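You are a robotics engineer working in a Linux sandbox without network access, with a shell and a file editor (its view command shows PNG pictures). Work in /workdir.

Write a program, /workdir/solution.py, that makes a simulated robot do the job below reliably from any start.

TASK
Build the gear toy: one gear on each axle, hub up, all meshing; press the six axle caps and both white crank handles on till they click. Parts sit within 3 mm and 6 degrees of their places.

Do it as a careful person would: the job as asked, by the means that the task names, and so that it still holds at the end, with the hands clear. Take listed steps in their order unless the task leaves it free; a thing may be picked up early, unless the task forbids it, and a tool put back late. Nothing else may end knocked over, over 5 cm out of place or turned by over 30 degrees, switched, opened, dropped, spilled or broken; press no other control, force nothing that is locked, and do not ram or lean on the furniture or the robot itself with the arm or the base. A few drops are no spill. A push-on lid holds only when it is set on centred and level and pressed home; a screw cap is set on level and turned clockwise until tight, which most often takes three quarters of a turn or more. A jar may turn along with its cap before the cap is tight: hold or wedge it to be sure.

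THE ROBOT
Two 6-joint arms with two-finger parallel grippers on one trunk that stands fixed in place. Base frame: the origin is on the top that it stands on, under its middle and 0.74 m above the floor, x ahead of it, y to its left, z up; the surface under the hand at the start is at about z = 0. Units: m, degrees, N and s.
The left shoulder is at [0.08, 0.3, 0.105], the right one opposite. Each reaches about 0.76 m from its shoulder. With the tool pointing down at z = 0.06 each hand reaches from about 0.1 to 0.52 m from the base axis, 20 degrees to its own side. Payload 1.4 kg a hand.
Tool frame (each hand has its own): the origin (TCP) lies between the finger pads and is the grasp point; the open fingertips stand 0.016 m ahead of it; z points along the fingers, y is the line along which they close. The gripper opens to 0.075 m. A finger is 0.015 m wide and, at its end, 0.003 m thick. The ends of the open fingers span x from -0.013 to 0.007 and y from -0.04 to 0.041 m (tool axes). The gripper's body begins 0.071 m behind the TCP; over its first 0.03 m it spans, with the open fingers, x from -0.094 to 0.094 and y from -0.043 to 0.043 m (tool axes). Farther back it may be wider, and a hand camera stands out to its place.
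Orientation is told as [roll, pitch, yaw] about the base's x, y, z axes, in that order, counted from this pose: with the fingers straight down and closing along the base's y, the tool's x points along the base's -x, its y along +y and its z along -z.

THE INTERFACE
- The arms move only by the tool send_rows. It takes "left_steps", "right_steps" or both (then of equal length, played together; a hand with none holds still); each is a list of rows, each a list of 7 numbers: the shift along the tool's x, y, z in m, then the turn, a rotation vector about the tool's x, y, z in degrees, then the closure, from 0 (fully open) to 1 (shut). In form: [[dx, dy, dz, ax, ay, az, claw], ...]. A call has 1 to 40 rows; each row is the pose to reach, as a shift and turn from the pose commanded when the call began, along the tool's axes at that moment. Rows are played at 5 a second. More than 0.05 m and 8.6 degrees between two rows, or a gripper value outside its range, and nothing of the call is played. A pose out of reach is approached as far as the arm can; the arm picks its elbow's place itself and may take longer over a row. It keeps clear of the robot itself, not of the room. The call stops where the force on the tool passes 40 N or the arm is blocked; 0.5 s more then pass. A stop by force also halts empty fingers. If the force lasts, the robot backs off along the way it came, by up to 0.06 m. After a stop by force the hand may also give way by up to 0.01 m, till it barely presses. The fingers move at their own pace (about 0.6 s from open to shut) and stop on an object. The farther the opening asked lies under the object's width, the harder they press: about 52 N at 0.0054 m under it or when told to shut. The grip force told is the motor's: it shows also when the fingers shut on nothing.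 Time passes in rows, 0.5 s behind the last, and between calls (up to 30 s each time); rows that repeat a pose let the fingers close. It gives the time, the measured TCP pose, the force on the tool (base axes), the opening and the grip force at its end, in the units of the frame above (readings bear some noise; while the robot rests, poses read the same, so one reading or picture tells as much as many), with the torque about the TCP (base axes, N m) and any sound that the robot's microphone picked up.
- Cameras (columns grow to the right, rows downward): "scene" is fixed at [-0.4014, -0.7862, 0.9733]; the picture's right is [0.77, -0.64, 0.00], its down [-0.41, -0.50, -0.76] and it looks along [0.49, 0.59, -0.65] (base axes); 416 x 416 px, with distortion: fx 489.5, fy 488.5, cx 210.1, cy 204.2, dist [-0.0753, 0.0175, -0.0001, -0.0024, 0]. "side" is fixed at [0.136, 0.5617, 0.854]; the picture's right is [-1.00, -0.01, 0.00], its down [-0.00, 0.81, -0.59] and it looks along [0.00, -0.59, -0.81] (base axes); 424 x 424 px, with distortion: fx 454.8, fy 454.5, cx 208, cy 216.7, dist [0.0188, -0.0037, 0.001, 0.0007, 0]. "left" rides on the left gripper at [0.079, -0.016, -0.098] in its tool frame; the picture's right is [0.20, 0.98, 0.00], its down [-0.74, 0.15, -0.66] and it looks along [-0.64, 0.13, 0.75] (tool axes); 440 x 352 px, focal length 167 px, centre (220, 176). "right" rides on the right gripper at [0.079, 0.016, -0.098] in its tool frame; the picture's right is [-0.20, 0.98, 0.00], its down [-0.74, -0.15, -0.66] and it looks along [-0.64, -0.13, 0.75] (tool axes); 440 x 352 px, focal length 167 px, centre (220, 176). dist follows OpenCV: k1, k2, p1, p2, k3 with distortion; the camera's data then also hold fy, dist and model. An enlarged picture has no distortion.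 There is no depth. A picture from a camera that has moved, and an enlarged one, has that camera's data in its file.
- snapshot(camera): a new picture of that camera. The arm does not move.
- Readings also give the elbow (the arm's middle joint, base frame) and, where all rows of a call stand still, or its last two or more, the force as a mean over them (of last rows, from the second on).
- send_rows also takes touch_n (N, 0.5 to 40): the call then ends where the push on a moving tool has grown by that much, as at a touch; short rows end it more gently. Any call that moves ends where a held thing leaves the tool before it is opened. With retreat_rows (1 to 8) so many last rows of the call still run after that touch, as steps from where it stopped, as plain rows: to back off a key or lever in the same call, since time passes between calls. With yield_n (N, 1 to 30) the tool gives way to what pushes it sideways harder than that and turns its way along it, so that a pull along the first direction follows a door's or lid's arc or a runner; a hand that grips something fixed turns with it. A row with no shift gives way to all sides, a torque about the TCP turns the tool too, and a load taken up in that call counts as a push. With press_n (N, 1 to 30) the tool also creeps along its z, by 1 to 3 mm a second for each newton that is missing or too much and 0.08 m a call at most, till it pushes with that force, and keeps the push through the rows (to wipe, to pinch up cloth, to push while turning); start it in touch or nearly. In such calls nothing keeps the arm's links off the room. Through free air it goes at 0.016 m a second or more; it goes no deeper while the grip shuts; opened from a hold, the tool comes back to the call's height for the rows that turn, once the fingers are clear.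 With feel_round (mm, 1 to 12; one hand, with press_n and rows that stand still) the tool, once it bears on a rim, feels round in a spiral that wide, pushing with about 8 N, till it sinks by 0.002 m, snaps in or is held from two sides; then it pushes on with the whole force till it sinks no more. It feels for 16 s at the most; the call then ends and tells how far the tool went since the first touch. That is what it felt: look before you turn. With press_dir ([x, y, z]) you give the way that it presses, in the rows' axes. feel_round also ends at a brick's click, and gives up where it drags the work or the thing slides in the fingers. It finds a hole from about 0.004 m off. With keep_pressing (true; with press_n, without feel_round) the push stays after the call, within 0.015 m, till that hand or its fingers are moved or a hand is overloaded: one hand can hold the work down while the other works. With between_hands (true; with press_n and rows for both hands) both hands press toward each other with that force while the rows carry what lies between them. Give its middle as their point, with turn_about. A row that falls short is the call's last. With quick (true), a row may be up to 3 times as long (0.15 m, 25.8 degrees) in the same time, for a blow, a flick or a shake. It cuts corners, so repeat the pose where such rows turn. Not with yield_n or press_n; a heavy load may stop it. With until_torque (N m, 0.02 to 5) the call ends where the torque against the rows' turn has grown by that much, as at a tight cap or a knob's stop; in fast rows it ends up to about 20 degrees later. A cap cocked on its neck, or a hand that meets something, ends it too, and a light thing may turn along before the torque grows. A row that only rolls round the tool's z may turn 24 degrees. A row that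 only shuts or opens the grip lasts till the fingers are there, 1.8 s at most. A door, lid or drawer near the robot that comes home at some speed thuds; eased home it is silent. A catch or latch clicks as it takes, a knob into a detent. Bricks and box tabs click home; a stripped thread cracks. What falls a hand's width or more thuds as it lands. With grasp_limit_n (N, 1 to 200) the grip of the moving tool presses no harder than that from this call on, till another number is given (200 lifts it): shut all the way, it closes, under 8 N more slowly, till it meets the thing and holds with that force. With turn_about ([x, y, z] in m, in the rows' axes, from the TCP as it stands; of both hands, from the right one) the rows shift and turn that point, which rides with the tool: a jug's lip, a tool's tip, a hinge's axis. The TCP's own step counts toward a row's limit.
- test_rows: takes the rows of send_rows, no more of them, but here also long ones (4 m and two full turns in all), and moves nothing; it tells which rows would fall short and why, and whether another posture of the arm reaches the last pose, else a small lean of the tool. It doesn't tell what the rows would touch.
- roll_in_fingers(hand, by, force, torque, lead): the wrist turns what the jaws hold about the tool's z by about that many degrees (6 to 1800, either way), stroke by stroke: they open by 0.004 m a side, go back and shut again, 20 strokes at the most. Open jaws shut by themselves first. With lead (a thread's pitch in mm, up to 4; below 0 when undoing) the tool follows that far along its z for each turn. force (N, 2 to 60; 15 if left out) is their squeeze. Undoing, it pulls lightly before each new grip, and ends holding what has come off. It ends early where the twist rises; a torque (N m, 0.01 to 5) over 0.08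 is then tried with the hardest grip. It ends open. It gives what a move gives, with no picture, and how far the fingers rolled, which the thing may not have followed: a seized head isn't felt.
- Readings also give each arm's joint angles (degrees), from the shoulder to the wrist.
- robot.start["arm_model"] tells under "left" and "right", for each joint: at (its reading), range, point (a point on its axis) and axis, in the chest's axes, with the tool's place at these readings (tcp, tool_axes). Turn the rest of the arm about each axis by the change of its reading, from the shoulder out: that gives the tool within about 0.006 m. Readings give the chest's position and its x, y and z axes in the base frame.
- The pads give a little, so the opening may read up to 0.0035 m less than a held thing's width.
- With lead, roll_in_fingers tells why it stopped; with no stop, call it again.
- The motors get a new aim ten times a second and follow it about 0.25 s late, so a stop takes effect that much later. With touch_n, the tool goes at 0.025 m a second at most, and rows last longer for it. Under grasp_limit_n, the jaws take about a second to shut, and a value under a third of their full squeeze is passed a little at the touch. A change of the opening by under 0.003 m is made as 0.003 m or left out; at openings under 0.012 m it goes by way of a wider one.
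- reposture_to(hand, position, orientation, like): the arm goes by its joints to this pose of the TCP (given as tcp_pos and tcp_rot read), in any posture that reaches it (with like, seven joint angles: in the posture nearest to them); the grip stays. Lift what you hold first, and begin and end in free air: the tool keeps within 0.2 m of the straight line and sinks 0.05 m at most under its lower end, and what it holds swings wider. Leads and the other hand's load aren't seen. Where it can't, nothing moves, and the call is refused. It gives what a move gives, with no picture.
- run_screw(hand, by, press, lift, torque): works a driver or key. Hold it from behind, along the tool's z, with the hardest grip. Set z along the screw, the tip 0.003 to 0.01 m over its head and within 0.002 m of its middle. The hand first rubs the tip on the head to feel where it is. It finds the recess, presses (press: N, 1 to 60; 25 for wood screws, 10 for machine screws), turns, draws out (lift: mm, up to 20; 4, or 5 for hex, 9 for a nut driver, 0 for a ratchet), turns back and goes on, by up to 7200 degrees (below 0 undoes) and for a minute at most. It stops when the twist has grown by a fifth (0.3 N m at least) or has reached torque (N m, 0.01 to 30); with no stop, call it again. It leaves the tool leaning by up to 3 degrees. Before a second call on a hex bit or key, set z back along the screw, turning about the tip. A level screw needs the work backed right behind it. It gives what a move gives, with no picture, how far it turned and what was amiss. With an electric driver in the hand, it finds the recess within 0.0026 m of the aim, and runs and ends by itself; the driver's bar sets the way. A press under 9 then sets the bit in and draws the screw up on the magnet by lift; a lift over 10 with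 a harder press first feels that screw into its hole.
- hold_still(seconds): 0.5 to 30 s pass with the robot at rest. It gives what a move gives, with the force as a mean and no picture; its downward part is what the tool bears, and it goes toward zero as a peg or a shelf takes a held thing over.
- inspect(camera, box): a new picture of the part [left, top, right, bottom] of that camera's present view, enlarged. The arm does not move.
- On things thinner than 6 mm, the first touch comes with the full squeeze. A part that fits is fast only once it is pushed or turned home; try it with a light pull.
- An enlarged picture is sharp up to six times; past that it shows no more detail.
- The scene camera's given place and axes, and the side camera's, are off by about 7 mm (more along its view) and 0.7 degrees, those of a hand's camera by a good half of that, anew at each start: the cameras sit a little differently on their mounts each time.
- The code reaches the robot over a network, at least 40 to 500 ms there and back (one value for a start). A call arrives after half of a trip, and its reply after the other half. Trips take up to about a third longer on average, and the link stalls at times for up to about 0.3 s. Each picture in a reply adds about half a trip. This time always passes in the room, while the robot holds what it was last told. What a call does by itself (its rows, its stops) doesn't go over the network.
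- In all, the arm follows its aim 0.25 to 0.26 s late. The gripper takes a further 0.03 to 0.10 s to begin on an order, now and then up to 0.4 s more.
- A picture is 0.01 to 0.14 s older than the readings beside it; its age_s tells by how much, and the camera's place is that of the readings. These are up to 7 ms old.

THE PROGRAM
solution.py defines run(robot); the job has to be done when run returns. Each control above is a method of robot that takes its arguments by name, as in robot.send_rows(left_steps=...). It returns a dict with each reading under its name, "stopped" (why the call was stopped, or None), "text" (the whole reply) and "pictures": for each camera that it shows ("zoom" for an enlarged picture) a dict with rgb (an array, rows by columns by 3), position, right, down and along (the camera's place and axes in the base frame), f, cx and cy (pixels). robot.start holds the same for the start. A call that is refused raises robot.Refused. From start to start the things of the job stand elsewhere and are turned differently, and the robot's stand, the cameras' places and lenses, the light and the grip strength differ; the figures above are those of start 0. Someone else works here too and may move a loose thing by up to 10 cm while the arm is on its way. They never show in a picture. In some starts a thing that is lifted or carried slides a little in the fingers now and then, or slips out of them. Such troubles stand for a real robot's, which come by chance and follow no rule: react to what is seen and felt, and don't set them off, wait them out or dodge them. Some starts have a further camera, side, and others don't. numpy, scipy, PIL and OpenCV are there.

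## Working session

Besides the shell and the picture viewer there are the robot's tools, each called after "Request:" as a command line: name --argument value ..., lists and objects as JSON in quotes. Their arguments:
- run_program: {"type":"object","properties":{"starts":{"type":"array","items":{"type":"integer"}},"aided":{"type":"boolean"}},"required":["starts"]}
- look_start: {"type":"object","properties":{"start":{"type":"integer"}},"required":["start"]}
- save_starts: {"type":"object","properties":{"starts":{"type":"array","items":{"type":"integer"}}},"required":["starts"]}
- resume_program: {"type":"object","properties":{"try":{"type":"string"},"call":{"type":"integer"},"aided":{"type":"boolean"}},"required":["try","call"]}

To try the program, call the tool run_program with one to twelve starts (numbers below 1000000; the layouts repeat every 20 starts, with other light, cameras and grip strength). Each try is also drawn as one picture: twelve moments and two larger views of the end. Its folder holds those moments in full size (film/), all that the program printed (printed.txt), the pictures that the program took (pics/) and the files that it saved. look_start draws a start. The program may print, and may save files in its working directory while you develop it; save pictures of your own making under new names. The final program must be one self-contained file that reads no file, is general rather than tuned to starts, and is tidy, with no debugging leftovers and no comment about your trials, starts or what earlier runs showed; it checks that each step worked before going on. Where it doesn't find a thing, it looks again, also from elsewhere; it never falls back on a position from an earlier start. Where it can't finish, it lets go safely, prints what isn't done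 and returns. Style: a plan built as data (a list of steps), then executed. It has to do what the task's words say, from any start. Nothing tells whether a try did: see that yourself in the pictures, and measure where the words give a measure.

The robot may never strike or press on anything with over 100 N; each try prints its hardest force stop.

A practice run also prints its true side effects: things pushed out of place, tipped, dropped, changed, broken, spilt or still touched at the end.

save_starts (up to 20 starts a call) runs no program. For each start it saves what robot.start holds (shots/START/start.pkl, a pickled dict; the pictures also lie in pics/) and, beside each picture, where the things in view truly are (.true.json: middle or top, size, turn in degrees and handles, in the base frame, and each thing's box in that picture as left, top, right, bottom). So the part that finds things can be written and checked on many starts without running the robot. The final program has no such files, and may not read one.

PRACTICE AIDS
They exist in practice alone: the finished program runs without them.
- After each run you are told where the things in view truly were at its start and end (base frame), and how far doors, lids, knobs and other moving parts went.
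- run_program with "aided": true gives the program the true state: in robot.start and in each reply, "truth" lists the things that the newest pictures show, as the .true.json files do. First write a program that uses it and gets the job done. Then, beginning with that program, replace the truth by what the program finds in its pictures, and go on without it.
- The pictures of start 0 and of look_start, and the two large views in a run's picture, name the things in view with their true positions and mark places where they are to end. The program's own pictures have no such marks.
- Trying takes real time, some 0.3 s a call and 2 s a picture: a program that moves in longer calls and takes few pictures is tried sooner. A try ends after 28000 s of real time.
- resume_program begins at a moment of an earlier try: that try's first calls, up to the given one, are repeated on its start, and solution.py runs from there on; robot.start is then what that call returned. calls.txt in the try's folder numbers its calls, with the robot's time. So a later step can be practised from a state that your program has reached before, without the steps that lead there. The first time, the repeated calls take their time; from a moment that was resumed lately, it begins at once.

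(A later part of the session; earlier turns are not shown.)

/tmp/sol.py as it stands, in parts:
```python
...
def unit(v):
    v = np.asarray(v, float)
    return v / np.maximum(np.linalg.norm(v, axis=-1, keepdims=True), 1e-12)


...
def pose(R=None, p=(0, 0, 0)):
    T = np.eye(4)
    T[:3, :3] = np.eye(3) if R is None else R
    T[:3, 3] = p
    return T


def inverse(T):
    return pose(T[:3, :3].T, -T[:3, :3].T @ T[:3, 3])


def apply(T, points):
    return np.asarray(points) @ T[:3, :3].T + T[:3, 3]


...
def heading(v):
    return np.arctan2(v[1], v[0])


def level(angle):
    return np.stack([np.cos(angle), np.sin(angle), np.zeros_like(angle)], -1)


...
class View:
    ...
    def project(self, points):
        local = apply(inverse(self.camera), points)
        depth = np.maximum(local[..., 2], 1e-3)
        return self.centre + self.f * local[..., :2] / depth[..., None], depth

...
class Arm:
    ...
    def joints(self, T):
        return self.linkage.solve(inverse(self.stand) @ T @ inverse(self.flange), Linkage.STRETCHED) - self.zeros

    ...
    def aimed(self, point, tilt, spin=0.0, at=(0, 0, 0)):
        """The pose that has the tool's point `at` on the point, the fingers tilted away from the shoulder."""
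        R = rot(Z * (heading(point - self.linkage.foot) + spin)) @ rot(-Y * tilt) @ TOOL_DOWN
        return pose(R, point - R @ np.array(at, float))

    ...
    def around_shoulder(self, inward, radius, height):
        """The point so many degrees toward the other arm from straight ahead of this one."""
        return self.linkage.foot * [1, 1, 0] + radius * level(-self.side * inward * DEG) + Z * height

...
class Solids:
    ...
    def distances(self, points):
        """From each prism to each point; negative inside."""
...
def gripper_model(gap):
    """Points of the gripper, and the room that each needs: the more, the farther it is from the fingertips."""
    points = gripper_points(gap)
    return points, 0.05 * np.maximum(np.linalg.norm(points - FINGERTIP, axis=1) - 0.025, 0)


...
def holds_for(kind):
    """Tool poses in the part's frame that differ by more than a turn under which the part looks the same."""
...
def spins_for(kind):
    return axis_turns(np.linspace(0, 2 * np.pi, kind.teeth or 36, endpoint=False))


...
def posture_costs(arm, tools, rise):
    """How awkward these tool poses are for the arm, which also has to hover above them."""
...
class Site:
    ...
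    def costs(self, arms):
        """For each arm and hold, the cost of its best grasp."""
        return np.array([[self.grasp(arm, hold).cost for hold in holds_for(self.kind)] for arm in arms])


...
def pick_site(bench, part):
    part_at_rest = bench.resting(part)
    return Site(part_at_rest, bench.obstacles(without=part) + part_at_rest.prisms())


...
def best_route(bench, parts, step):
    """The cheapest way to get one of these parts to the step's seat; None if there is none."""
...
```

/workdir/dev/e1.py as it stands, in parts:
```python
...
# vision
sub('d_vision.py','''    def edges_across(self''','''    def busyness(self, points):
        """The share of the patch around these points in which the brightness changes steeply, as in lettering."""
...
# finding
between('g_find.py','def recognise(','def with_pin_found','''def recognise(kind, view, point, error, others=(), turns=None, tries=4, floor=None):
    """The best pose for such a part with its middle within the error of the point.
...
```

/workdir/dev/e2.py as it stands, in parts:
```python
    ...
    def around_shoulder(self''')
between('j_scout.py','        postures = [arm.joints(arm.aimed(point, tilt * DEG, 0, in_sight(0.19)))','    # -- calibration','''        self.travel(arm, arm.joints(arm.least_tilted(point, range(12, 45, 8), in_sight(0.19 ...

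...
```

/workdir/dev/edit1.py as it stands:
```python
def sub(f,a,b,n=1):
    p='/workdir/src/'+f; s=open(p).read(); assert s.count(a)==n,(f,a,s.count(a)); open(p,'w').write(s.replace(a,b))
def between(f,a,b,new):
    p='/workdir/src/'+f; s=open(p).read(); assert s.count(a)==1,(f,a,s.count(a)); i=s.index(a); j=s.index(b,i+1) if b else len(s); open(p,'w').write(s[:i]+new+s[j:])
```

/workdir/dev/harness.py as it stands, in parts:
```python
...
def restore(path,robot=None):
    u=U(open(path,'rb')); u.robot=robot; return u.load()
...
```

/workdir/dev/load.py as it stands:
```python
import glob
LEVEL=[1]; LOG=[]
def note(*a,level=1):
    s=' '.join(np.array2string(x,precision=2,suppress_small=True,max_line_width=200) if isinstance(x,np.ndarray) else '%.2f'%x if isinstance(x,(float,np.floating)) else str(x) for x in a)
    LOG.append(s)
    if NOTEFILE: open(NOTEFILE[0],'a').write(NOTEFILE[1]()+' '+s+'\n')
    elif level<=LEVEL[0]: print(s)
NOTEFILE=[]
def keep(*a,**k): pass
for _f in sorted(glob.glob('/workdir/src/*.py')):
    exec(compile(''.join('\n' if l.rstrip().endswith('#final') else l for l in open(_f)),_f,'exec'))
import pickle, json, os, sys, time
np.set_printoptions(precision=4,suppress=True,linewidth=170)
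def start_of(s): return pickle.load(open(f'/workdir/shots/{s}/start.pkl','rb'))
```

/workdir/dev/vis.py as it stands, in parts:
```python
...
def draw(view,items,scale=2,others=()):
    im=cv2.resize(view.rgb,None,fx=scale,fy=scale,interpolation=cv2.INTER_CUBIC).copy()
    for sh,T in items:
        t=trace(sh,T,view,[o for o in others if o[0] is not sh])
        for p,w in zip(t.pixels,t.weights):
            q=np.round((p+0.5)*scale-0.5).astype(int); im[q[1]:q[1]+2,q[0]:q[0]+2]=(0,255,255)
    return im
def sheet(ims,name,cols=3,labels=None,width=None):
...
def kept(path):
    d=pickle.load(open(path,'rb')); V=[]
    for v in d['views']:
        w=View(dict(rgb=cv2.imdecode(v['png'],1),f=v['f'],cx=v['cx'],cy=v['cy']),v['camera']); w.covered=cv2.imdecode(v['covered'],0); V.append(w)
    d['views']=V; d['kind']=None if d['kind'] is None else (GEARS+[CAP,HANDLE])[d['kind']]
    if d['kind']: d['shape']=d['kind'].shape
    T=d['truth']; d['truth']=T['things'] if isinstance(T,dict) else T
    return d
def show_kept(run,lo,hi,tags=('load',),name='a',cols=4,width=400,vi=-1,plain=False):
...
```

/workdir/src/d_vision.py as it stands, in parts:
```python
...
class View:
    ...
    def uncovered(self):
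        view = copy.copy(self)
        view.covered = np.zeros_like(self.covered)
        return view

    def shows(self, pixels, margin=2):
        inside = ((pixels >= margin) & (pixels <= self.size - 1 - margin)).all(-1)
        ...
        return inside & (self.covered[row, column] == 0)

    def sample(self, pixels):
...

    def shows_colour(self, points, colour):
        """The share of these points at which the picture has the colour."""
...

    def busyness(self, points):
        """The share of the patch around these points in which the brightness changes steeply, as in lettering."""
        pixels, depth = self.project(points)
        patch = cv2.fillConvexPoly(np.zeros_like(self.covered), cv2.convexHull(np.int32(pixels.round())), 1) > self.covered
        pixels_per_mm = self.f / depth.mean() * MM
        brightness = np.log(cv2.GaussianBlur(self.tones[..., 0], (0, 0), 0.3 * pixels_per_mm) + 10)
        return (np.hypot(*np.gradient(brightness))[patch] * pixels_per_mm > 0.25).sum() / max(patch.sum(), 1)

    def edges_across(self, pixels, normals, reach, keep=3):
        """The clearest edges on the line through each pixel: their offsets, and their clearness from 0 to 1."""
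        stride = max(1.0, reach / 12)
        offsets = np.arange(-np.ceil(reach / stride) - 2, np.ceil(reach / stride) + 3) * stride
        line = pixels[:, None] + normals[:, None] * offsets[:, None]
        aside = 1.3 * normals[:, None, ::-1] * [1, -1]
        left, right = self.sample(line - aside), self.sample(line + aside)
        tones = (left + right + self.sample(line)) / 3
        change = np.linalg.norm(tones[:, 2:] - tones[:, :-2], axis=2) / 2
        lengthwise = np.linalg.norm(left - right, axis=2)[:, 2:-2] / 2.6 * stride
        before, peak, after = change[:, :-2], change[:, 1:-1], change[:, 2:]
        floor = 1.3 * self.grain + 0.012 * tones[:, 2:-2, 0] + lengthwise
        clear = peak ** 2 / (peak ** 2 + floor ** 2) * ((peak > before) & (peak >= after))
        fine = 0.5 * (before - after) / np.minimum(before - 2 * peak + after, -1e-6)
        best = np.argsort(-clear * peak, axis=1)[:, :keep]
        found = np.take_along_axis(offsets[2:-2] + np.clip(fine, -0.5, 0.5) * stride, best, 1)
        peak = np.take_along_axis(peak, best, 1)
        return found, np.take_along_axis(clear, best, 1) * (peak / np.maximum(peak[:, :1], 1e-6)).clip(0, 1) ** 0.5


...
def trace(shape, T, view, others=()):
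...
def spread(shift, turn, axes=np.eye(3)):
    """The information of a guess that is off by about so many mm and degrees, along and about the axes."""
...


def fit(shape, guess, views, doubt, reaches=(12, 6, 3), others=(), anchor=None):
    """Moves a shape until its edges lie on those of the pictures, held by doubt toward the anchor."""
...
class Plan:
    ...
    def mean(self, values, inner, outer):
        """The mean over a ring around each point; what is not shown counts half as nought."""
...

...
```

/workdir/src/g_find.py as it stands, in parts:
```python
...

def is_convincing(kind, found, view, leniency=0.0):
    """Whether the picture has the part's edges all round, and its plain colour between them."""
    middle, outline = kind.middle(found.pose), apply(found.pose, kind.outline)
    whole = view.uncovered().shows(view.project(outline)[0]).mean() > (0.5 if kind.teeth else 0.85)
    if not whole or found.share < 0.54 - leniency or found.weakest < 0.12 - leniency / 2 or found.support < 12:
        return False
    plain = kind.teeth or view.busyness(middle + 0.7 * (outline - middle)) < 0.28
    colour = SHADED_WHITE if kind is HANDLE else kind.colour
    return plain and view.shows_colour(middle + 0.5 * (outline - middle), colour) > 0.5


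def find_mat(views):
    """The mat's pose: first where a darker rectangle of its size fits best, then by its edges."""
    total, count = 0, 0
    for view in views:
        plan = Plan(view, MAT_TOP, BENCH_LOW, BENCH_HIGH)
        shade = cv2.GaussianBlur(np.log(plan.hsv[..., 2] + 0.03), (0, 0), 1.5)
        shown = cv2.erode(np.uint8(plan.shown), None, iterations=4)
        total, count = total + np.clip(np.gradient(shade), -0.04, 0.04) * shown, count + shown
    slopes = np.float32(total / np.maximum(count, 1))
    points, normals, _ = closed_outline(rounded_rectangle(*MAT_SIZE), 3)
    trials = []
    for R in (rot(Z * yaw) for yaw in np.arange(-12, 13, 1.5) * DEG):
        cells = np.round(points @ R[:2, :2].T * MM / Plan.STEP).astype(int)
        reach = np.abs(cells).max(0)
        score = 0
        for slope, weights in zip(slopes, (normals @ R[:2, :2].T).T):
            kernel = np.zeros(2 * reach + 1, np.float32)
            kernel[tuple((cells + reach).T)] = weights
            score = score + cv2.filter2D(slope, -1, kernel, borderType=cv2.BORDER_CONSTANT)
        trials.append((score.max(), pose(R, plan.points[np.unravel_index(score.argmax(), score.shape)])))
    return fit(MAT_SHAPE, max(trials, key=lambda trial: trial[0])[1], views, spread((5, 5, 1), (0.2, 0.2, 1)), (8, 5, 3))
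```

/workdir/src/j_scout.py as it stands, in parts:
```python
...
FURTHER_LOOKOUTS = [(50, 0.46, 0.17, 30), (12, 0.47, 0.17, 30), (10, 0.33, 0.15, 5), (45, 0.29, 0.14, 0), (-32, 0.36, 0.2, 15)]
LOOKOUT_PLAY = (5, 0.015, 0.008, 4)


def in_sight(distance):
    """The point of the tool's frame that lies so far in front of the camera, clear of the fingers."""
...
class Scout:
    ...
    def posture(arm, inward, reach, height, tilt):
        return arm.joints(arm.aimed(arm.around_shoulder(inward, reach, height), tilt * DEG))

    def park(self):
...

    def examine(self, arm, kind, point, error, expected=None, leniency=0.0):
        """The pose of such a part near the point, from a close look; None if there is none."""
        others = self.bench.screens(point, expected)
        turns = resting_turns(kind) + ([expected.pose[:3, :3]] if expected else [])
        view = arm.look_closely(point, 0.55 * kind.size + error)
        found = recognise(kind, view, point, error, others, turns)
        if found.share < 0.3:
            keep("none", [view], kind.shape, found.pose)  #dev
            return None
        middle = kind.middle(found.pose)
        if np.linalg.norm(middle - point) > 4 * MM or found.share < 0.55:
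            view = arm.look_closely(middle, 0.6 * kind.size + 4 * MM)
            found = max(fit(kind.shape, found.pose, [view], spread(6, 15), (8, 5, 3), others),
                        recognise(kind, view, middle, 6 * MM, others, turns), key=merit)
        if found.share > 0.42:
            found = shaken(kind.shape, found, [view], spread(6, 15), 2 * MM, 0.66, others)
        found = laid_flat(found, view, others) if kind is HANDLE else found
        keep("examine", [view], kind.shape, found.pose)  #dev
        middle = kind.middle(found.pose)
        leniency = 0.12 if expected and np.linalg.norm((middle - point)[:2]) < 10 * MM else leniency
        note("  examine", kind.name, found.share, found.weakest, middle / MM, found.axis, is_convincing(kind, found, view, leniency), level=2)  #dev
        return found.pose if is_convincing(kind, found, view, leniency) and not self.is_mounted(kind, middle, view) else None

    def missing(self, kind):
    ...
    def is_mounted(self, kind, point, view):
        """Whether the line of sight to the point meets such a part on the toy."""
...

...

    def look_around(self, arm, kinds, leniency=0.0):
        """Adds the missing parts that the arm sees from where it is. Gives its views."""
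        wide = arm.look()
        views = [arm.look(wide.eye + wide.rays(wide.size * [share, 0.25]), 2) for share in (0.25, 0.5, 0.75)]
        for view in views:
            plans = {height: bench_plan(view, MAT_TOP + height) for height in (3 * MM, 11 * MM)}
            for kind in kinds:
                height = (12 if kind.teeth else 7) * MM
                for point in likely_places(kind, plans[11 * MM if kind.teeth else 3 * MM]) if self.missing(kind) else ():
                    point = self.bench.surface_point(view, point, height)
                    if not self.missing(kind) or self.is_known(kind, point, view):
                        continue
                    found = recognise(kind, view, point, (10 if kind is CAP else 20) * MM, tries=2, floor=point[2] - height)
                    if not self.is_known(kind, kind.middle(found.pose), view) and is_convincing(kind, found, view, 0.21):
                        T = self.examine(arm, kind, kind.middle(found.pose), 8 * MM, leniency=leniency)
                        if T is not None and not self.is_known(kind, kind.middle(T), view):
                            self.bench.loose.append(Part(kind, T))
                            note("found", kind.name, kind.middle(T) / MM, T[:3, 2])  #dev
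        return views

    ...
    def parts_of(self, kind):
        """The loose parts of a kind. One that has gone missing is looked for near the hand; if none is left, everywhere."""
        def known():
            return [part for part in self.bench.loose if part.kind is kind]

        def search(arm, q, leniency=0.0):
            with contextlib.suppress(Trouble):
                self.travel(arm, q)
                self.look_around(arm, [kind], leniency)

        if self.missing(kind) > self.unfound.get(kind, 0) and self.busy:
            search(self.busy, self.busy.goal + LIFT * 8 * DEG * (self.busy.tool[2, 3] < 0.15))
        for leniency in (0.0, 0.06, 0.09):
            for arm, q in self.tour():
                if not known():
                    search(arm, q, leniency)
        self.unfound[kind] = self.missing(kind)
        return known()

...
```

View /workdir/view/a.png

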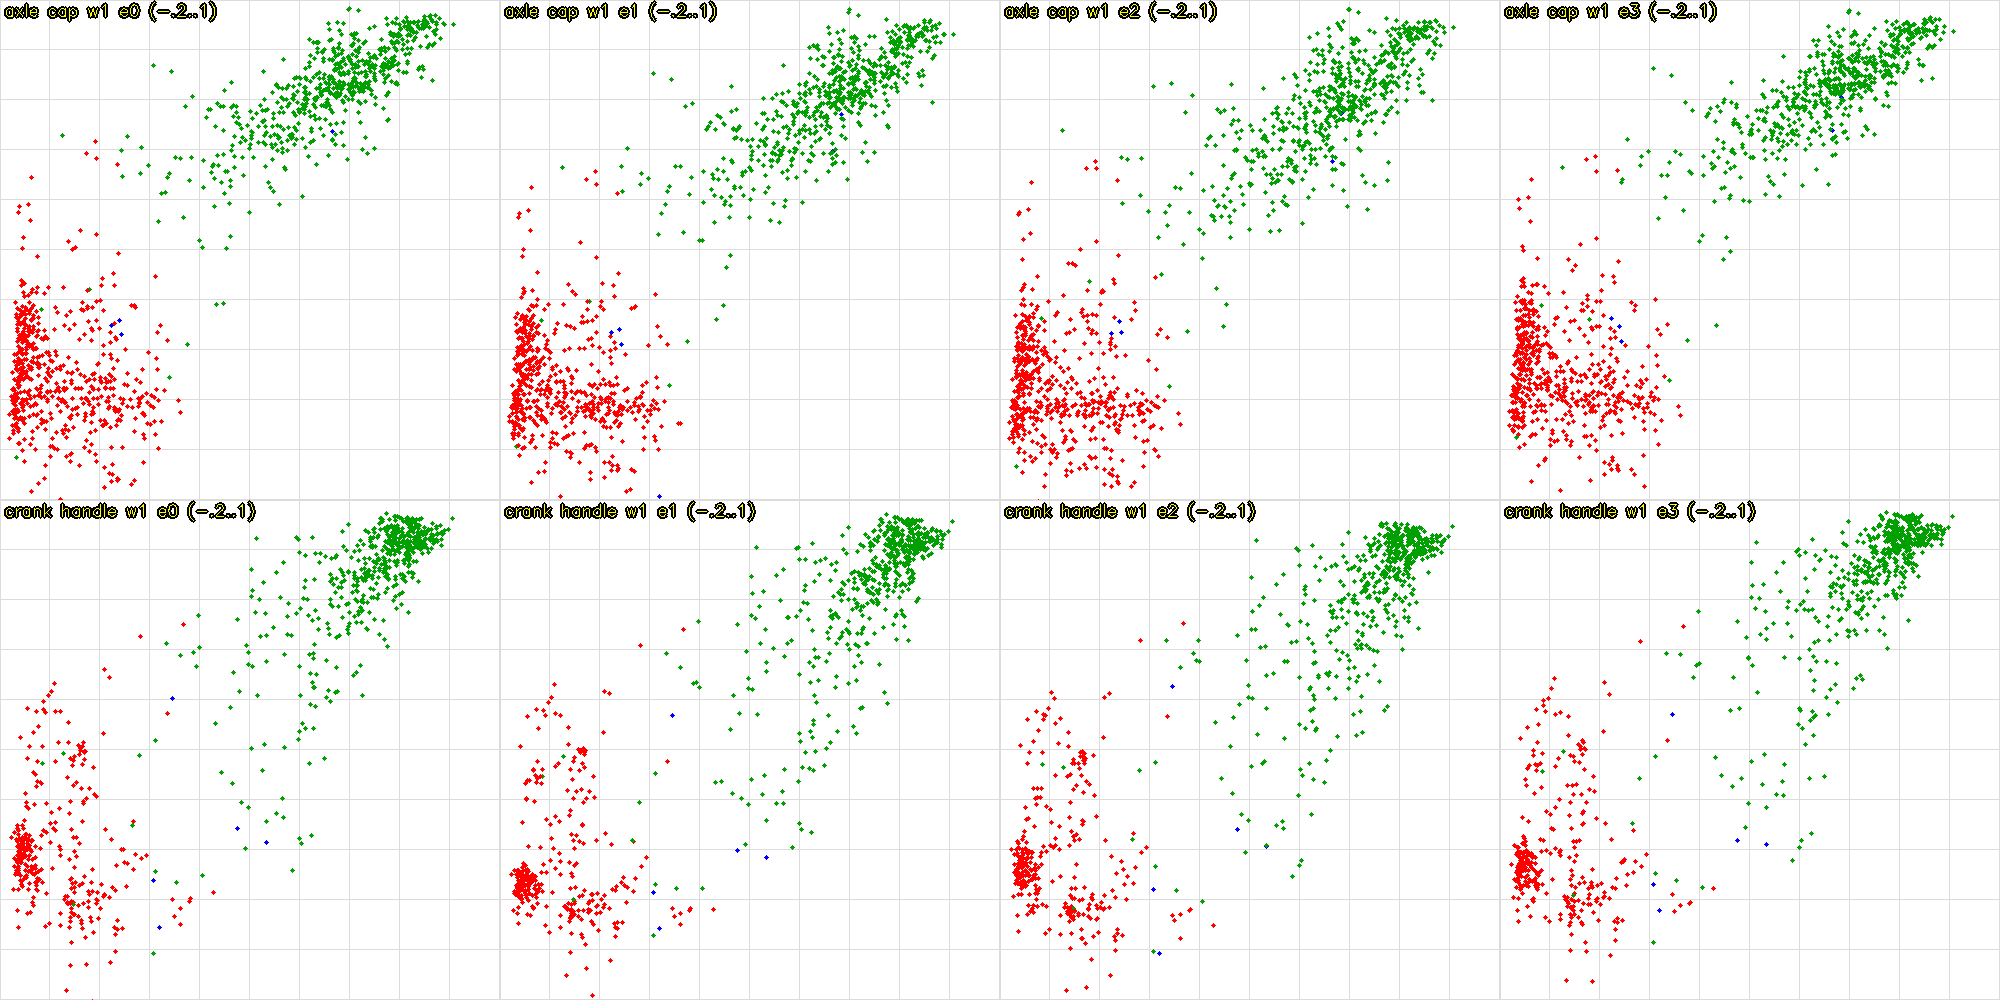

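```bash
cd /workdir/dev; cat > t58.py <<'E'
from vis import *
R=pickle.load(open('ex3.pkl','rb'))
ims=[];L=[]
for kn in ('axle cap','crank handle'):
    Q=[r for r in R if r['kind']==kn]
    for r in Q: r['sc']=r['w1']+0.5*r['e3']
    b=np.arange(0.3,0.81,0.05); print(kn,b)
    print(' true ',np.histogram([r['sc'] for r in Q if r['dist']<=.018 and r['m'][2]<.045],np.r_[-1,b,2])[0]); print(' false',np.histogram([r['sc'] for r in Q if r['dist']>.018],np.r_[-1,b,2])[0])
    F=sorted([r for r in Q if r['dist']>.018],key=lambda r:-r['sc'])[:8]
    Tr=sorted([r for r in Q if r['dist']<=.018 and r['m'][2]<.045],key=lambda r:r['sc'])[:16]
    for r in F+Tr:
        d=kept(r['f']); v=d['views'][0]; im=draw(v,[(d['shape'],d['T'])]); c=(v.project(r['m'])[0]*2).astype(int); h=int(r['ppm']*(40 if kn=='axle cap' else 70))
        im=cv2.getRectSubPix(im,(2*h,2*h),tuple(map(float,c)))
        ims.append(im); L.append('%s %s %.2f s%.2f'%(r['f'].split('start')[1].split('/')[0],os.path.basename(r['f'])[:4],r['sc'],r['s1']))
sheet(ims,'a',8,L,width=220)
E
python t58.py
```

```text
axle cap [0.3  0.35 0.4  0.45 0.5  0.55 0.6  0.65 0.7  0.75 0.8 ]
 true  [  4   0   1   1   1   3   5   8   8  14  18 565]
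 false [508  42  13   6   3   2   0   0   0   0   0   0]
crank handle [0.3  0.35 0.4  0.45 0.5  0.55 0.6  0.65 0.7  0.75 0.8 ]
 true  [  3   1   3   2   0   1   1   5  10   8   5 508]
 false [262  27  25   1   3   1   0   1   0   1   0   0]
```

View /workdir/view/a.png

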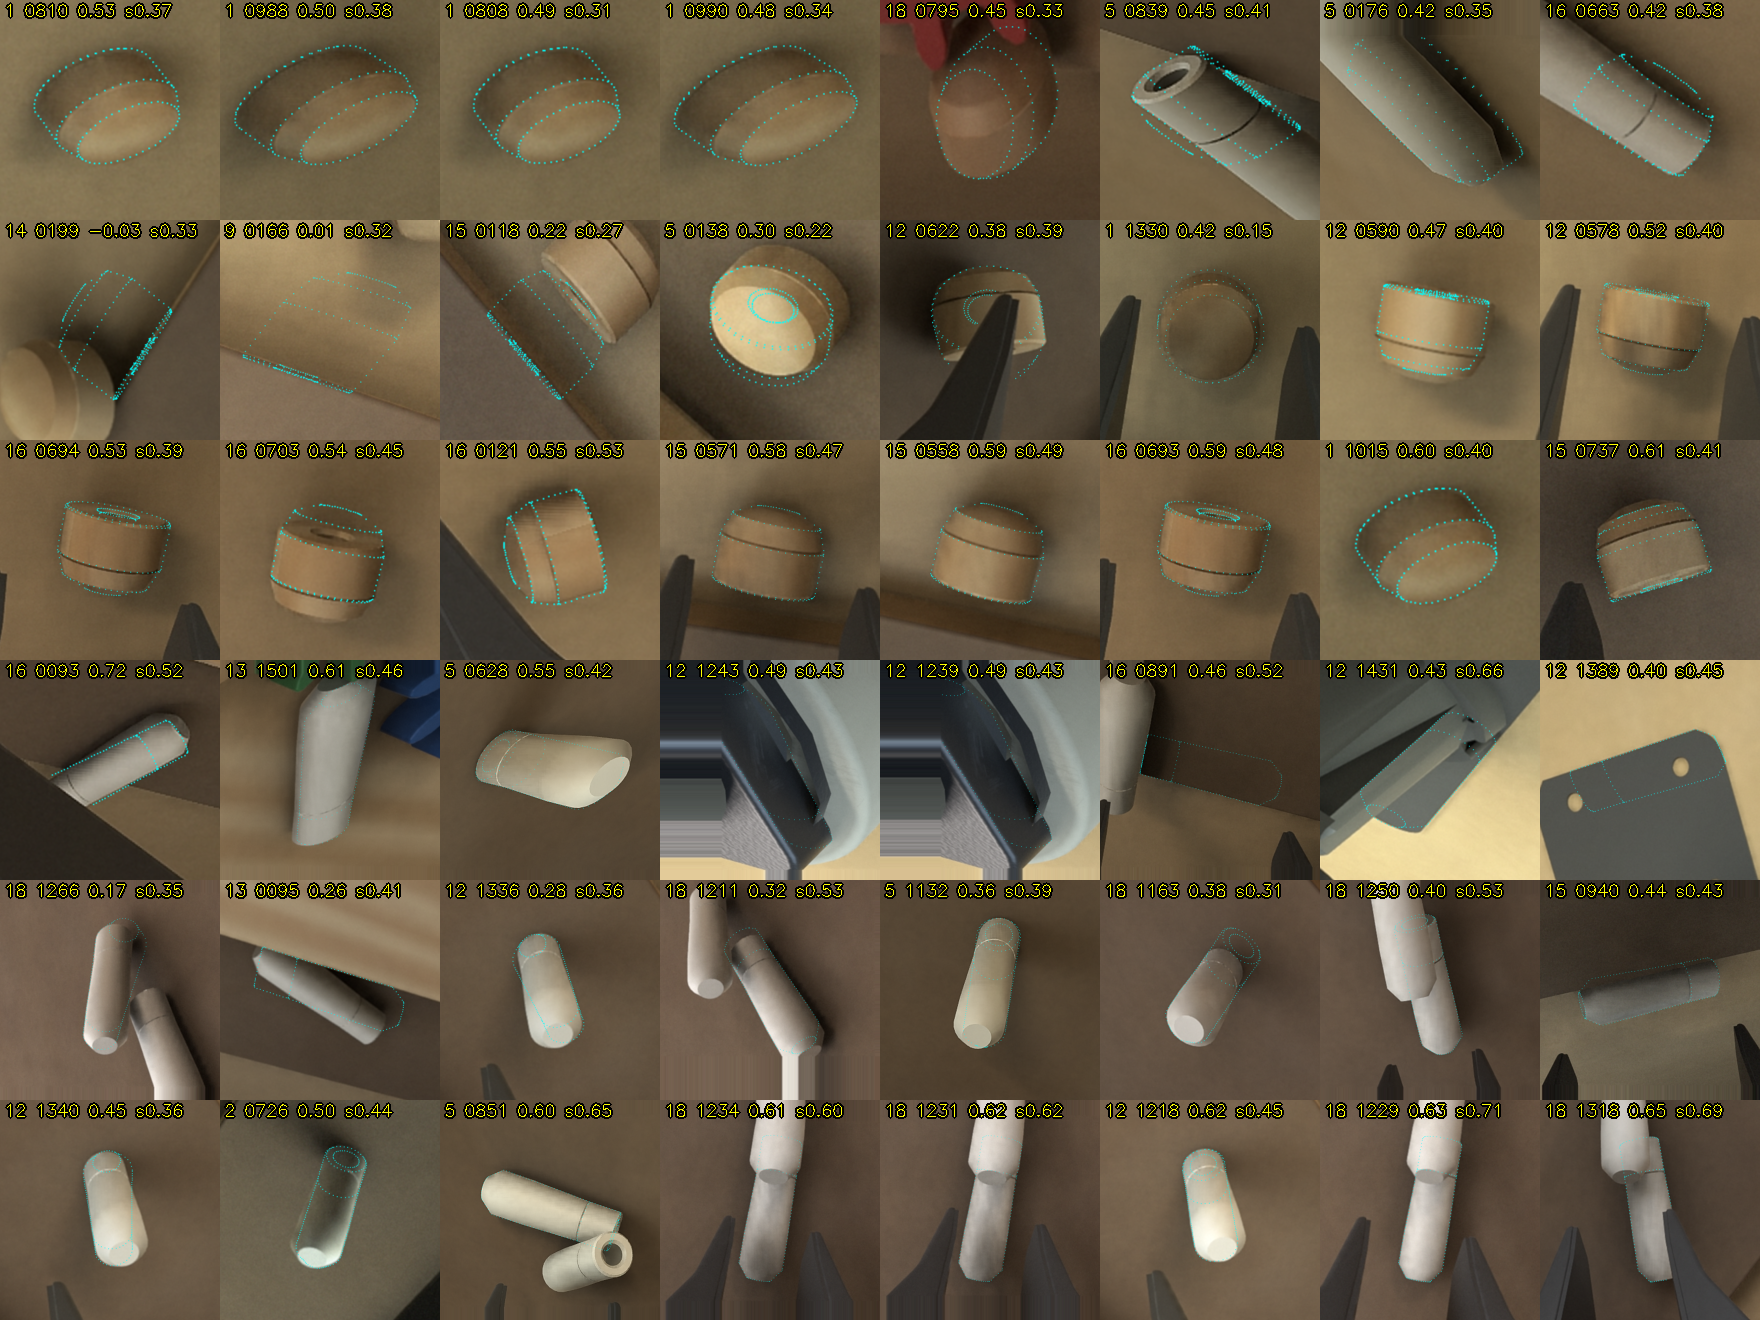

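```bash
cd /workdir; rm -rf src_bak3; cp -r src src_bak3; cd dev; cat edit1.py; cat > e60.py <<'E'
from edit1 import *
between('d_vision.py','    def busyness(self, points):','    def edges_across(','''    def busyness(self, points, edges):
        """The share of the patch around these points that changes steeply in brightness, as lettering does, away from the edges."""
        pixels, depth = self.project(points)
        pixels_per_mm = self.f / depth.mean() * MM
        patch = cv2.fillConvexPoly(np.zeros_like(self.covered), cv2.convexHull(np.int32(pixels.round())), 1)
        for column, row in edges.pixels.round():
            cv2.circle(patch, (int(column), int(row)), int(1.2 * pixels_per_mm + 1), 0, -1)
        brightness = np.log(cv2.GaussianBlur(self.tones[..., 0], (0, 0), 0.3 * pixels_per_mm) + 10)
        steep = np.hypot(*np.gradient(brightness))[patch > self.covered] * pixels_per_mm > 0.25
        return steep.sum() / max(steep.size, 1)

    def enclosure(self, middle, edges):
        """How well the picture's slopes, however faint, cross these edges on the side of the middle where they do so least."""
        centre, depth = self.project(middle)
        pixels_per_mm = self.f / depth * MM
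        smooth, blur = copy.copy(self), max(0.15 * pixels_per_mm, 0.3)
        smooth.tones = cv2.GaussianBlur(self.tones, (0, 0), blur)
        step = edges.normals[:, None] * max(0.35 * pixels_per_mm, 1)
        line = edges.pixels[:, None] + step * [[-0.8], [0], [0.8]]
        across, along = (((smooth.sample(line + s) - smooth.sample(line - s)) ** 2).sum(2) for s in (step, step[..., ::-1] * [1, -1]))
        floor = (1.5 * self.grain / np.hypot(blur, 0.7) + 0.02 * smooth.sample(line)[..., 0]) ** 2
        crossing = ((across - along) / (across + along + floor))[np.arange(len(line)), across.argmax(1)]
        sides = np.maximum(level(np.arange(12) * np.pi / 6)[:, :2] @ unit(edges.pixels - centre).T - 0.5, 0) * edges.weights
        return min(side @ crossing / side.sum() for side in sides if side.sum() > 0.02 * edges.weights.sum())

''')
between('g_find.py','def is_convincing(','def find_mat(','''def likeness(kind, found, view, others=()):
    """How much the picture looks like the part: its edges all round, its plain colour between them. Good is over 0.6."""
    middle, outline = kind.middle(found.pose), apply(found.pose, kind.outline)
    whole = view.uncovered().shows(view.project(outline)[0]).mean() > (0.5 if kind.teeth else 0.85)
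    coloured = view.shows_colour(middle + 0.5 * (outline - middle), SHADED_WHITE if kind is HANDLE else kind.colour) > 0.5
    edges = trace(kind.shape, found.pose, view, others)
    if not whole or not coloured or min(found.support, edges.weights.sum()) < 8:
        return 0.0
    plain = kind.teeth or view.busyness(middle + 0.7 * (outline - middle), edges) < 0.2
    return found.weakest + 0.5 * view.enclosure(middle, edges) if plain else 0.0


''')
sub('j_scout.py','''expected=None, leniency=0.0):''','''expected=None, least=LIKENESSES[0]):''')
sub('j_scout.py','''        leniency = 0.12 if expected and np.linalg.norm((middle - point)[:2]) < 10 * MM else leniency
        note("  examine", kind.name, found.share, found.weakest, middle / MM, found.axis, is_convincing(kind, found, view, leniency), level=2)  #dev
        return found.pose if is_convincing(kind, found, view, leniency) and not self.is_mounted(kind, middle, view) else None
''','''        least = LIKENESS_IN_PLACE if expected and np.linalg.norm((middle - point)[:2]) < 10 * MM else least
        note("  examine", kind.name, found.share, likeness(kind, found, view, others), middle / MM, found.axis, likeness(kind, found, view, others) > least, level=2)  #dev
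        return found.pose if likeness(kind, found, view, others) > least and not self.is_mounted(kind, middle, view) else None
''')
sub('j_scout.py','def look_around(self, arm, kinds, leniency=0.0):','def look_around(self, arm, kinds, least=LIKENESSES[0]):')
sub('j_scout.py','''and is_convincing(kind, found, view, 0.21):''','''and likeness(kind, found, view) > least - 0.25:''')
sub('j_scout.py','8 * MM, leniency=leniency)','8 * MM, least=least)')
sub('j_scout.py','''        def search(arm, q, leniency=0.0):''','''        def search(arm, q, least=LIKENESSES[0]):''')
sub('j_scout.py','''self.look_around(arm, [kind], leniency)''','''self.look_around(arm, [kind], least)''')
sub('j_scout.py','''        for leniency in (0.0, 0.06, 0.09):''','''        for least in LIKENESSES:''')
sub('j_scout.py','''search(arm, q, leniency)''','''search(arm, q, least)''')
sub('j_scout.py','''LOOKOUT_PLAY = (5, 0.015, 0.008, 4)
''','''LOOKOUT_PLAY = (5, 0.015, 0.008, 4)
LIKENESSES = (0.55, 0.49, 0.45)  # asked of a find, in one search of the bench after another
LIKENESS_IN_PLACE = 0.4  # asked of a part that is seen again where it was
''')
sub('j_scout.py','''        return arm.joints(arm.aimed(arm.around_shoulder(inward, reach, height), tilt * DEG))
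''','''        q = arm.joints(arm.aimed(arm.around_shoulder(inward, reach, height), tilt * DEG))
        return np.clip(q, *(arm.linkage.limits + [DEG, -DEG]).T)
''')
E
python e60.py; cat > t59.py <<'E'
from vis import *
out={}
for f in sorted(glob.glob('/workdir/runs/016_start*/kept/*_examine.pkl')):
    d=pickle.load(open(f,'rb'))
    if d['kind']>=6: continue
    d=kept(f); k=d['kind']; v=d['views'][0]; fo=fit(k.shape,d['T'],[v],spread(2,4),(4,3))
    dist=min([np.linalg.norm((np.array(t['centre'])-k.middle(d['T']))[:2]) for t in d['truth'] if t['name']=='toy gear']+[1])
    out.setdefault(dist<0.02,[]).append((round(likeness(k,fo,v),2),round(fo.share,2),f[22:]))
for k,v in out.items(): print(k,len(v),sorted(v)[:8] if k else sorted(v)[-6:])
E
python t59.py
```

```text
def sub(f,a,b,n=1):
    p='/workdir/src/'+f; s=open(p).read(); assert s.count(a)==n,(f,a,s.count(a)); open(p,'w').write(s.replace(a,b))
def between(f,a,b,new):
    p='/workdir/src/'+f; s=open(p).read(); assert s.count(a)==1,(f,a,s.count(a)); i=s.index(a); j=s.index(b,i+1) if b else len(s); open(p,'w').write(s[:i]+new+s[j:])
True 261 [(np.float64(0.87), np.float64(0.64), 't5/kept/0100_examine.pkl'), (np.float64(0.87), np.float64(0.68), 't12/kept/0098_examine.pkl'), (np.float64(0.89), np.float64(0.67), 't5/kept/0106_examine.pkl'), (np.float64(0.89), np.float64(0.69), 't1/kept/0103_examine.pkl'), (np.float64(0.9), np.float64(0.63), 't11/kept/0354_examine.pkl'), (np.float64(0.93), np.float64(0.7), 't8/kept/0107_examine.pkl'), (np.float64(0.94), np.float64(0.65), 't11/kept/0357_examine.pkl'), (np.float64(0.95), np.float64(0.69), 't9/kept/0100_examine.pkl')]
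```

```bash
cd /workdir/runs; f(){ awk -v a=$2 -v b=$3 '$1>=a && $1<=b' 016_start$1/notes.txt | grep -v "settle\|  base\|press \|  test\|flat" | cut -c1-190; echo; }; f 3 764 800; f 15 926 975; f 16 876 915
```

```text
 764   833 MOUNTED crank handle at axle 3 1
 764   833 route crank handle at axle 6 [13.  12.9] direct [inf inf] from [535.88  -9.33  12.  ] [-0.99  0.16  0.02]
 770   844   examine crank handle 0.82 0.80 [535.   -10.    16.07] [-0.99  0.14  0.06] True
 771   844  take right [-18.88  -7.69 -41.16] 87.69 51.00 tool z [ 0.05  0.64 -0.76] cost 3.20 sag -1.50
 778   857   examine crank handle 0.81 0.77 [535.37  -8.37  17.02] [-0.99  0.14  0.06] True
 779   857  take right [1.78 0.33 0.06] 0.22 51.00 tool z [ 0.04  0.64 -0.76] cost 2.28 sag -2.50
 780   860  short 7.76
 781   861  down [2.3  1.75 7.  ]
 782   865 TROUBLE crank handle at axle 6 the fingers do not get down around the crank handle
 784   869 route crank handle at axle 6 [13.92 15.22] direct [inf inf] from [535.37  -8.37  17.02] [-0.99  0.14  0.06]
 791   886   examine crank handle 0.81 0.72 [534.96 -11.86  13.67] [-0.99  0.14  0.03] True
 792   886  take left [ -9.92 -14.19 -38.13] 9.93 22.00 tool z [ 0.15 -0.65 -0.75] cost 1.84 sag 1.50
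 796   893   examine crank handle 0.78 0.68 [536.69 -10.45  13.93] [-0.99  0.14  0.03] True
 797   893  take left [4.12 2.85 4.6 ] 0.67 22.00 tool z [ 0.15 -0.65 -0.75] cost 1.21 sag 1.25

 926  1503 MOUNTED crank handle at axle 3 1
 926  1503 route crank handle at axle 6 [28.72 12.63] direct [inf inf] from [530.64 -32.02   6.6 ] [ 0.23 -0.95 -0.22]
 934  1521   examine crank handle 0.59 0.42 [530.64 -30.06   7.51] [ 0.24 -0.94 -0.22] True
 935  1521  take right [-21.31   7.91 -34.97] 4.49 51.00 tool z [ 0.44  0.31 -0.84] cost 1.08 sag 4.00
 940  1531   examine crank handle 0.43 0.41 [531.09 -28.97   6.07] [-0.06 -1.    0.02] True
 941  1531  take right [-5.17 -5.53 -2.25] 72.93 18.50 tool z [ 0.03  0.59 -0.81] cost 20.40 sag 0.75
 948  1548   examine crank handle 0.70 0.68 [531.4  -29.48   6.69] [-0.06 -1.    0.02] True
 949  1548  take right [ 0.37 -0.31  3.06] 0.46 18.50 tool z [ 0.04  0.59 -0.81] cost 18.73 sag 0.25
 950  1552  short 9.95
 951  1554  down [-0.34  1.46  9.86]
 952  1557 TROUBLE crank handle at axle 6 the fingers do not get down around the crank handle
 954  1562 route crank handle at axle 6 [32.09 29.41] direct [ inf 51.3] from [531.4  -29.48   6.69] [-0.06 -1.    0.02]
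 959  1579   examine crank handle 0.88 0.85 [532.05 -31.24   5.82] [-0.06 -1.    0.02] True
 960  1579  take right [ 30.36   3.49 -43.62] 5.94 18.50 tool z [ 0.03  0.48 -0.88] cost 20.15 sag 1.25
 966  1591   examine crank handle 0.80 0.73 [530.76 -29.36   5.7 ] [-0.05 -1.    0.02] True
 967  1591  take right [-0.99  1.81  0.94] 0.26 18.50 tool z [ 0.03  0.48 -0.88] cost 23.01 sag 1.25
 971  1600   examine crank handle 0.80 0.71 [531.04 -29.64   5.66] [-0.05 -1.    0.02] True
 972  1600  take right [1.95 1.02 0.54] 0.11 18.50 tool z [ 0.03  0.48 -0.88] cost 22.27 sag 1.25
 975  1606   examine crank handle 0.81 0.75 [530.94 -29.17   5.62] [-0.05 -1.    0.02] True

 876  1104 MOUNTED crank handle at axle 3 1
 876  1104 route crank handle at axle 6 [41.24   inf] direct [inf inf] from [520.53 218.2    0.82] [ 0.79 -0.59  0.2 ]
 882  1115   examine crank handle 0.42 0.36 [520.04 218.79  -3.61] [ 0.1   0.96 -0.25] True
 883  1115  take left [-18.36 -23.64 -34.15] 35.21 51.00 tool z [ 0.15 -0.26 -0.95] cost 3.21 sag 15.50
 891  1128   examine crank handle 0.52 0.43 [519.52 221.99  -1.4 ] [ 0.13  0.97 -0.21] True
 892  1128  take left [-1.56 -2.11 -1.2 ] 2.98 51.00 tool z [ 0.15 -0.22 -0.96] cost 1.27 sag 13.75
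 895  1132   examine crank handle 0.53 0.43 [518.71 222.36   0.02] [ 0.13  0.97 -0.21] False
 895  1132 TROUBLE crank handle at axle 6 the crank handle is no longer where it was
 904  1140   examine crank handle 0.80 0.77 [506.64 196.14  17.03] [-0.99  0.11  0.03] True
 904  1140 found crank handle [506.64 196.14  17.03] [-0.99  0.11  0.03]
 904  1140 route crank handle at axle 6 [11.79   inf] direct [inf inf] from [506.64 196.14  17.03] [-0.99  0.11  0.03]
 909  1153   examine crank handle 0.78 0.75 [506.55 195.75  14.82] [-0.99  0.12  0.03] True
 910  1153  take left [ -6.36  -1.24 -35.71] 4.56 22.00 tool z [ 0.1  -0.01 -0.99] cost 0.47 sag 1.00
 914  1161   examine crank handle 0.77 0.74 [506.36 198.26  16.06] [-0.99  0.11  0.05] True
 915  1161  take left [-0.07 -3.67  0.75] 1.31 22.00 tool z [ 0.08 -0.01 -1.  ] cost 0.22 sag 0.00
```

```bash
cd /workdir/dev; cat > t60.py <<'E'
from vis import *
a,L=show_kept('016_start3',770,800,('examine',),None)
b,M=show_kept('016_start15',934,1000,('examine','load'),None)
sheet(a+b,'a',5,L+M,width=330)
E
python t60.py; cd ../runs;  f(){ awk -v a=$2 -v b=$3 '$1>=a && $1<=b' 016_start$1/notes.txt | grep -v "settle\|  base\|press \|  test\|flat" | cut -c1-190; echo; }; f 15 976 1000
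```

```text
 976  1606  take right [ 2.09  1.02 -1.55] 0.19 18.50 tool z [ 0.03  0.48 -0.88] cost 22.55 sag 1.25
 979  1613   examine crank handle 0.82 0.76 [530.89 -29.43   5.83] [-0.05 -1.    0.02] True
 980  1613  take right [ 1.15  0.66 -0.82] 0.31 18.50 tool z [ 0.03  0.48 -0.88] cost 22.65 sag 1.25
 981  1618  short 5.86
 982  1619  down [3.68 1.46 3.32]
 983  1622  grip 12.50 51.30
 985  1624   load 0.83 66.03 12.50 [-0.42  0.77  0.07 -0.68  1.6   1.22]
 986  1624 leave right layover [ 236.8  -224.8    15.72] [ 0.71 -0.71  0.02] tool z [-0.23  0.43 -0.87] cost 1.06
 989  1633   load 0.87 69.94 12.50 [ 0.14 -0.07  0.26  0.23 -2.09 -0.36]
 992  1641  put 5.00 0.27
 997  1649   examine crank handle 0.88 0.80 [ 253.44 -236.14   17.21] [ 0.72 -0.7   0.02] True
 997  1649 route crank handle at axle 6 [ inf 8.04] direct [  inf 28.06] from [ 253.44 -236.14   17.21] [ 0.72 -0.7   0.02]
```

View /workdir/view/a.png

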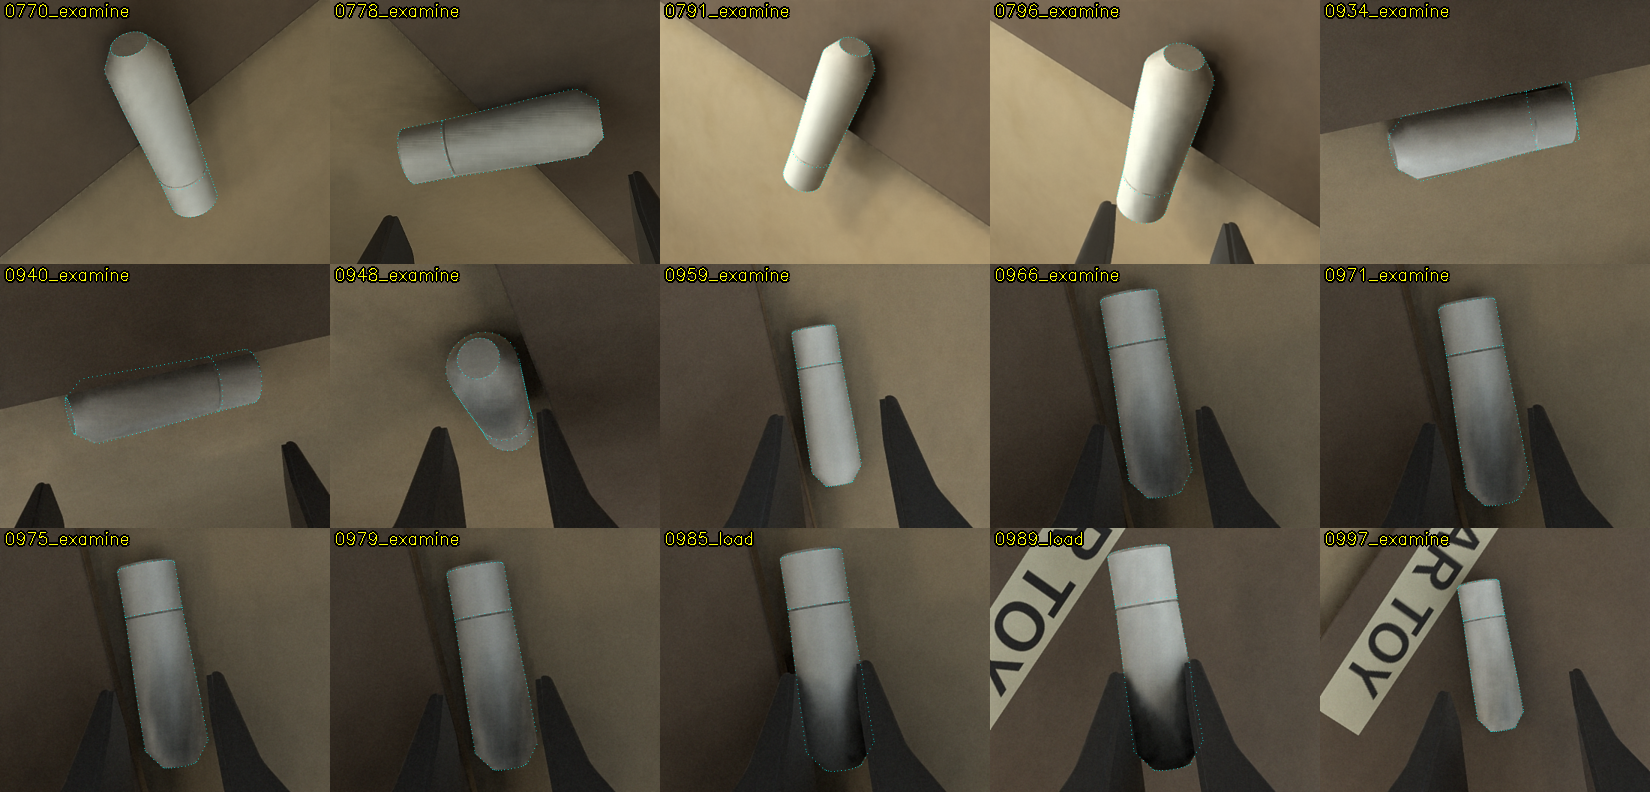

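```bash
cd /workdir/dev; cat > t61.py <<'E'
from vis import *
import harness,load
sc=harness.restore(sorted(glob.glob(f'/workdir/runs/016_start15/ck/*step13.pkl'))[-1]); b=sc.bench
p=[p for p in b.loose if p.kind is HANDLE][0]
print('mat',b.mat[:3,3],heading(b.mat[:3,0])/DEG)
for f in ('0940','0959','0979'):
    d=kept(f'/workdir/runs/016_start15/kept/{f}_examine.pkl'); p.pose=d['T']
    s=pick_site(b,p); print('mid in mat',apply(inverse(b.mat),p.middle)/MM, 'edge 156')
    c=s.costs(b.arms)[1]; print(np.sort(c)[:5],c[-2:])
    arm=b.arms[1]
    for hold in holds_for(HANDLE)[-2:]:
        tools=s.pose@spins_for(HANDLE)@hold; pc=posture_costs(arm,tools,s.rise)
        for k in np.argsort(pc)[:3]:
            pts,room=gripper_model(0.051); cl=(s.solids.distances(apply(tools[k],pts))-room).min(1)
            print('  ',tools[k][:3,2].round(2),pc[k].round(1),np.sort(cl)[:3]/MM,np.argsort(cl)[:3])
r=best_route(b,[p],PLAN[13]); print(r.onward[-2:], np.sort(r.onward)[:3])
print([ (t['name'],t['centre']) for t in d['truth'] if 'handle' in t['name'] or 'mat' in t['name']])
E
python t61.py; grep "^ *[0-9]* *[0-9]* mat" ../runs/016_start*/notes.txt
```

```text
mat [0.3639 0.0744 0.009 ] -0.18400094225596902
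mid in mat [ 167.4715 -102.8588   -2.9276] edge 156
[18.8951 19.6607 19.6982 19.8428 20.4182] [inf inf]
   [0.   0.02 1.  ] inf [-202.3555  -87.3883  -21.3824] [0 1 2]
   [-0.17  0.03  0.98] inf [-195.4066  -68.7862   -2.8547] [0 1 2]
   [-0.34  0.04  0.94] inf [-183.6452  -49.0523    3.8598] [ 0  1 29]
   [ 0.5  -0.05 -0.87] 1.0 [-7.0538 -6.7874 -6.1975] [21 20  9]
   [ 0.64 -0.05 -0.77] 1.7 [-15.8527  -8.1633  -7.7063] [ 2  9 10]
   [ 0.76 -0.06 -0.64] 2.7 [-38.4873 -18.0531 -11.5614] [2 1 9]
mid in mat [ 168.4414 -105.131    -3.1783] edge 156
[16.7967 17.4978 17.5347 18.6706 19.4023] [inf inf]
   [0.   0.02 1.  ] inf [-202.1056  -86.4963  -20.4897] [0 1 2]
   [-0.17  0.03  0.98] inf [-195.1574  -67.8958   -1.9636] [0 1 2]
   [-0.34  0.04  0.94] inf [-183.396   -48.1656    3.8598] [ 0  1 28]
   [ 0.5  -0.05 -0.87] 1.0 [-6.9954 -6.5241 -5.9342] [21 20  9]
   [ 0.64 -0.06 -0.77] 1.7 [-15.5894  -7.9019  -7.9002] [ 2 10  9]
   [ 0.76 -0.06 -0.64] 2.7 [-38.224  -17.8031 -11.7295] [2 1 9]
mid in mat [ 167.2731 -103.3261   -3.1746] edge 156
[19.2773 20.0296 20.0812 20.1787 20.4277] [inf inf]
   [0.   0.02 1.  ] inf [-202.1016  -87.5055  -21.5003] [0 1 2]
   [-0.17  0.03  0.98] inf [-195.1537  -68.9019   -2.971 ] [0 1 2]
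   [-0.34  0.04  0.94] inf [-183.3923  -49.1643    3.8598] [ 0  1 29]
   [ 0.5  -0.05 -0.87] 1.0 [-6.6339 -6.5316 -5.9419] [21 20  9]
   [ 0.64 -0.05 -0.77] 1.7 [-15.597   -7.9075  -7.8845] [ 2  9 10]
   [ 0.76 -0.06 -0.64] 2.7 [-38.2316 -17.799  -11.737 ] [2 1 9]
route crank handle at axle 6 [30.56 27.22] direct [  inf 49.83] from [530.89 -29.43   5.83] [-0.05 -1.    0.02]
[12.0735 12.1126] [4.5508 4.6021 4.6189]
[('crank handle', [0.359, 0.06, 0.065]), ('crank handle', [0.533, -0.039, 0.007])]
../runs/016_start1/notes.txt: 233   138 mat 0.37 [328.82  54.32   7.69] 0.04
../runs/016_start11/notes.txt: 260   180 mat 0.40 [370.65  74.51   8.82] 1.03
../runs/016_start12/notes.txt: 216   195 mat 0.33 [310.66 -39.34   7.3 ] 0.63
../runs/016_start13/notes.txt: 217   139 mat 0.45 [377.87 -96.68   5.  ] -0.37
../runs/016_start14/notes.txt: 222   145 mat 0.33 [315.1  -38.42   7.08] 0.26
../runs/016_start15/notes.txt: 232   267 mat 0.37 [363.95  74.43   7.83] -0.18
../runs/016_start16/notes.txt: 237   198 mat 0.44 [362.48  64.71   7.66] 0.16
../runs/016_start18/notes.txt: 216   227 mat 0.32 [366.44   8.3    7.67] -0.17
../runs/016_start3/notes.txt: 184   131 mat 0.37 [379.08 -80.39   8.28] -0.24
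../runs/016_start5/notes.txt: 270   194 mat 0.41 [321.41 -41.24   6.74] 0.29
../runs/016_start8/notes.txt: 239   140 mat 0.40 [363.68 -34.64   8.48] 0.12
../runs/016_start9/notes.txt: 230   149 mat 0.37 [313.8  -41.46   6.4 ] 0.22
```

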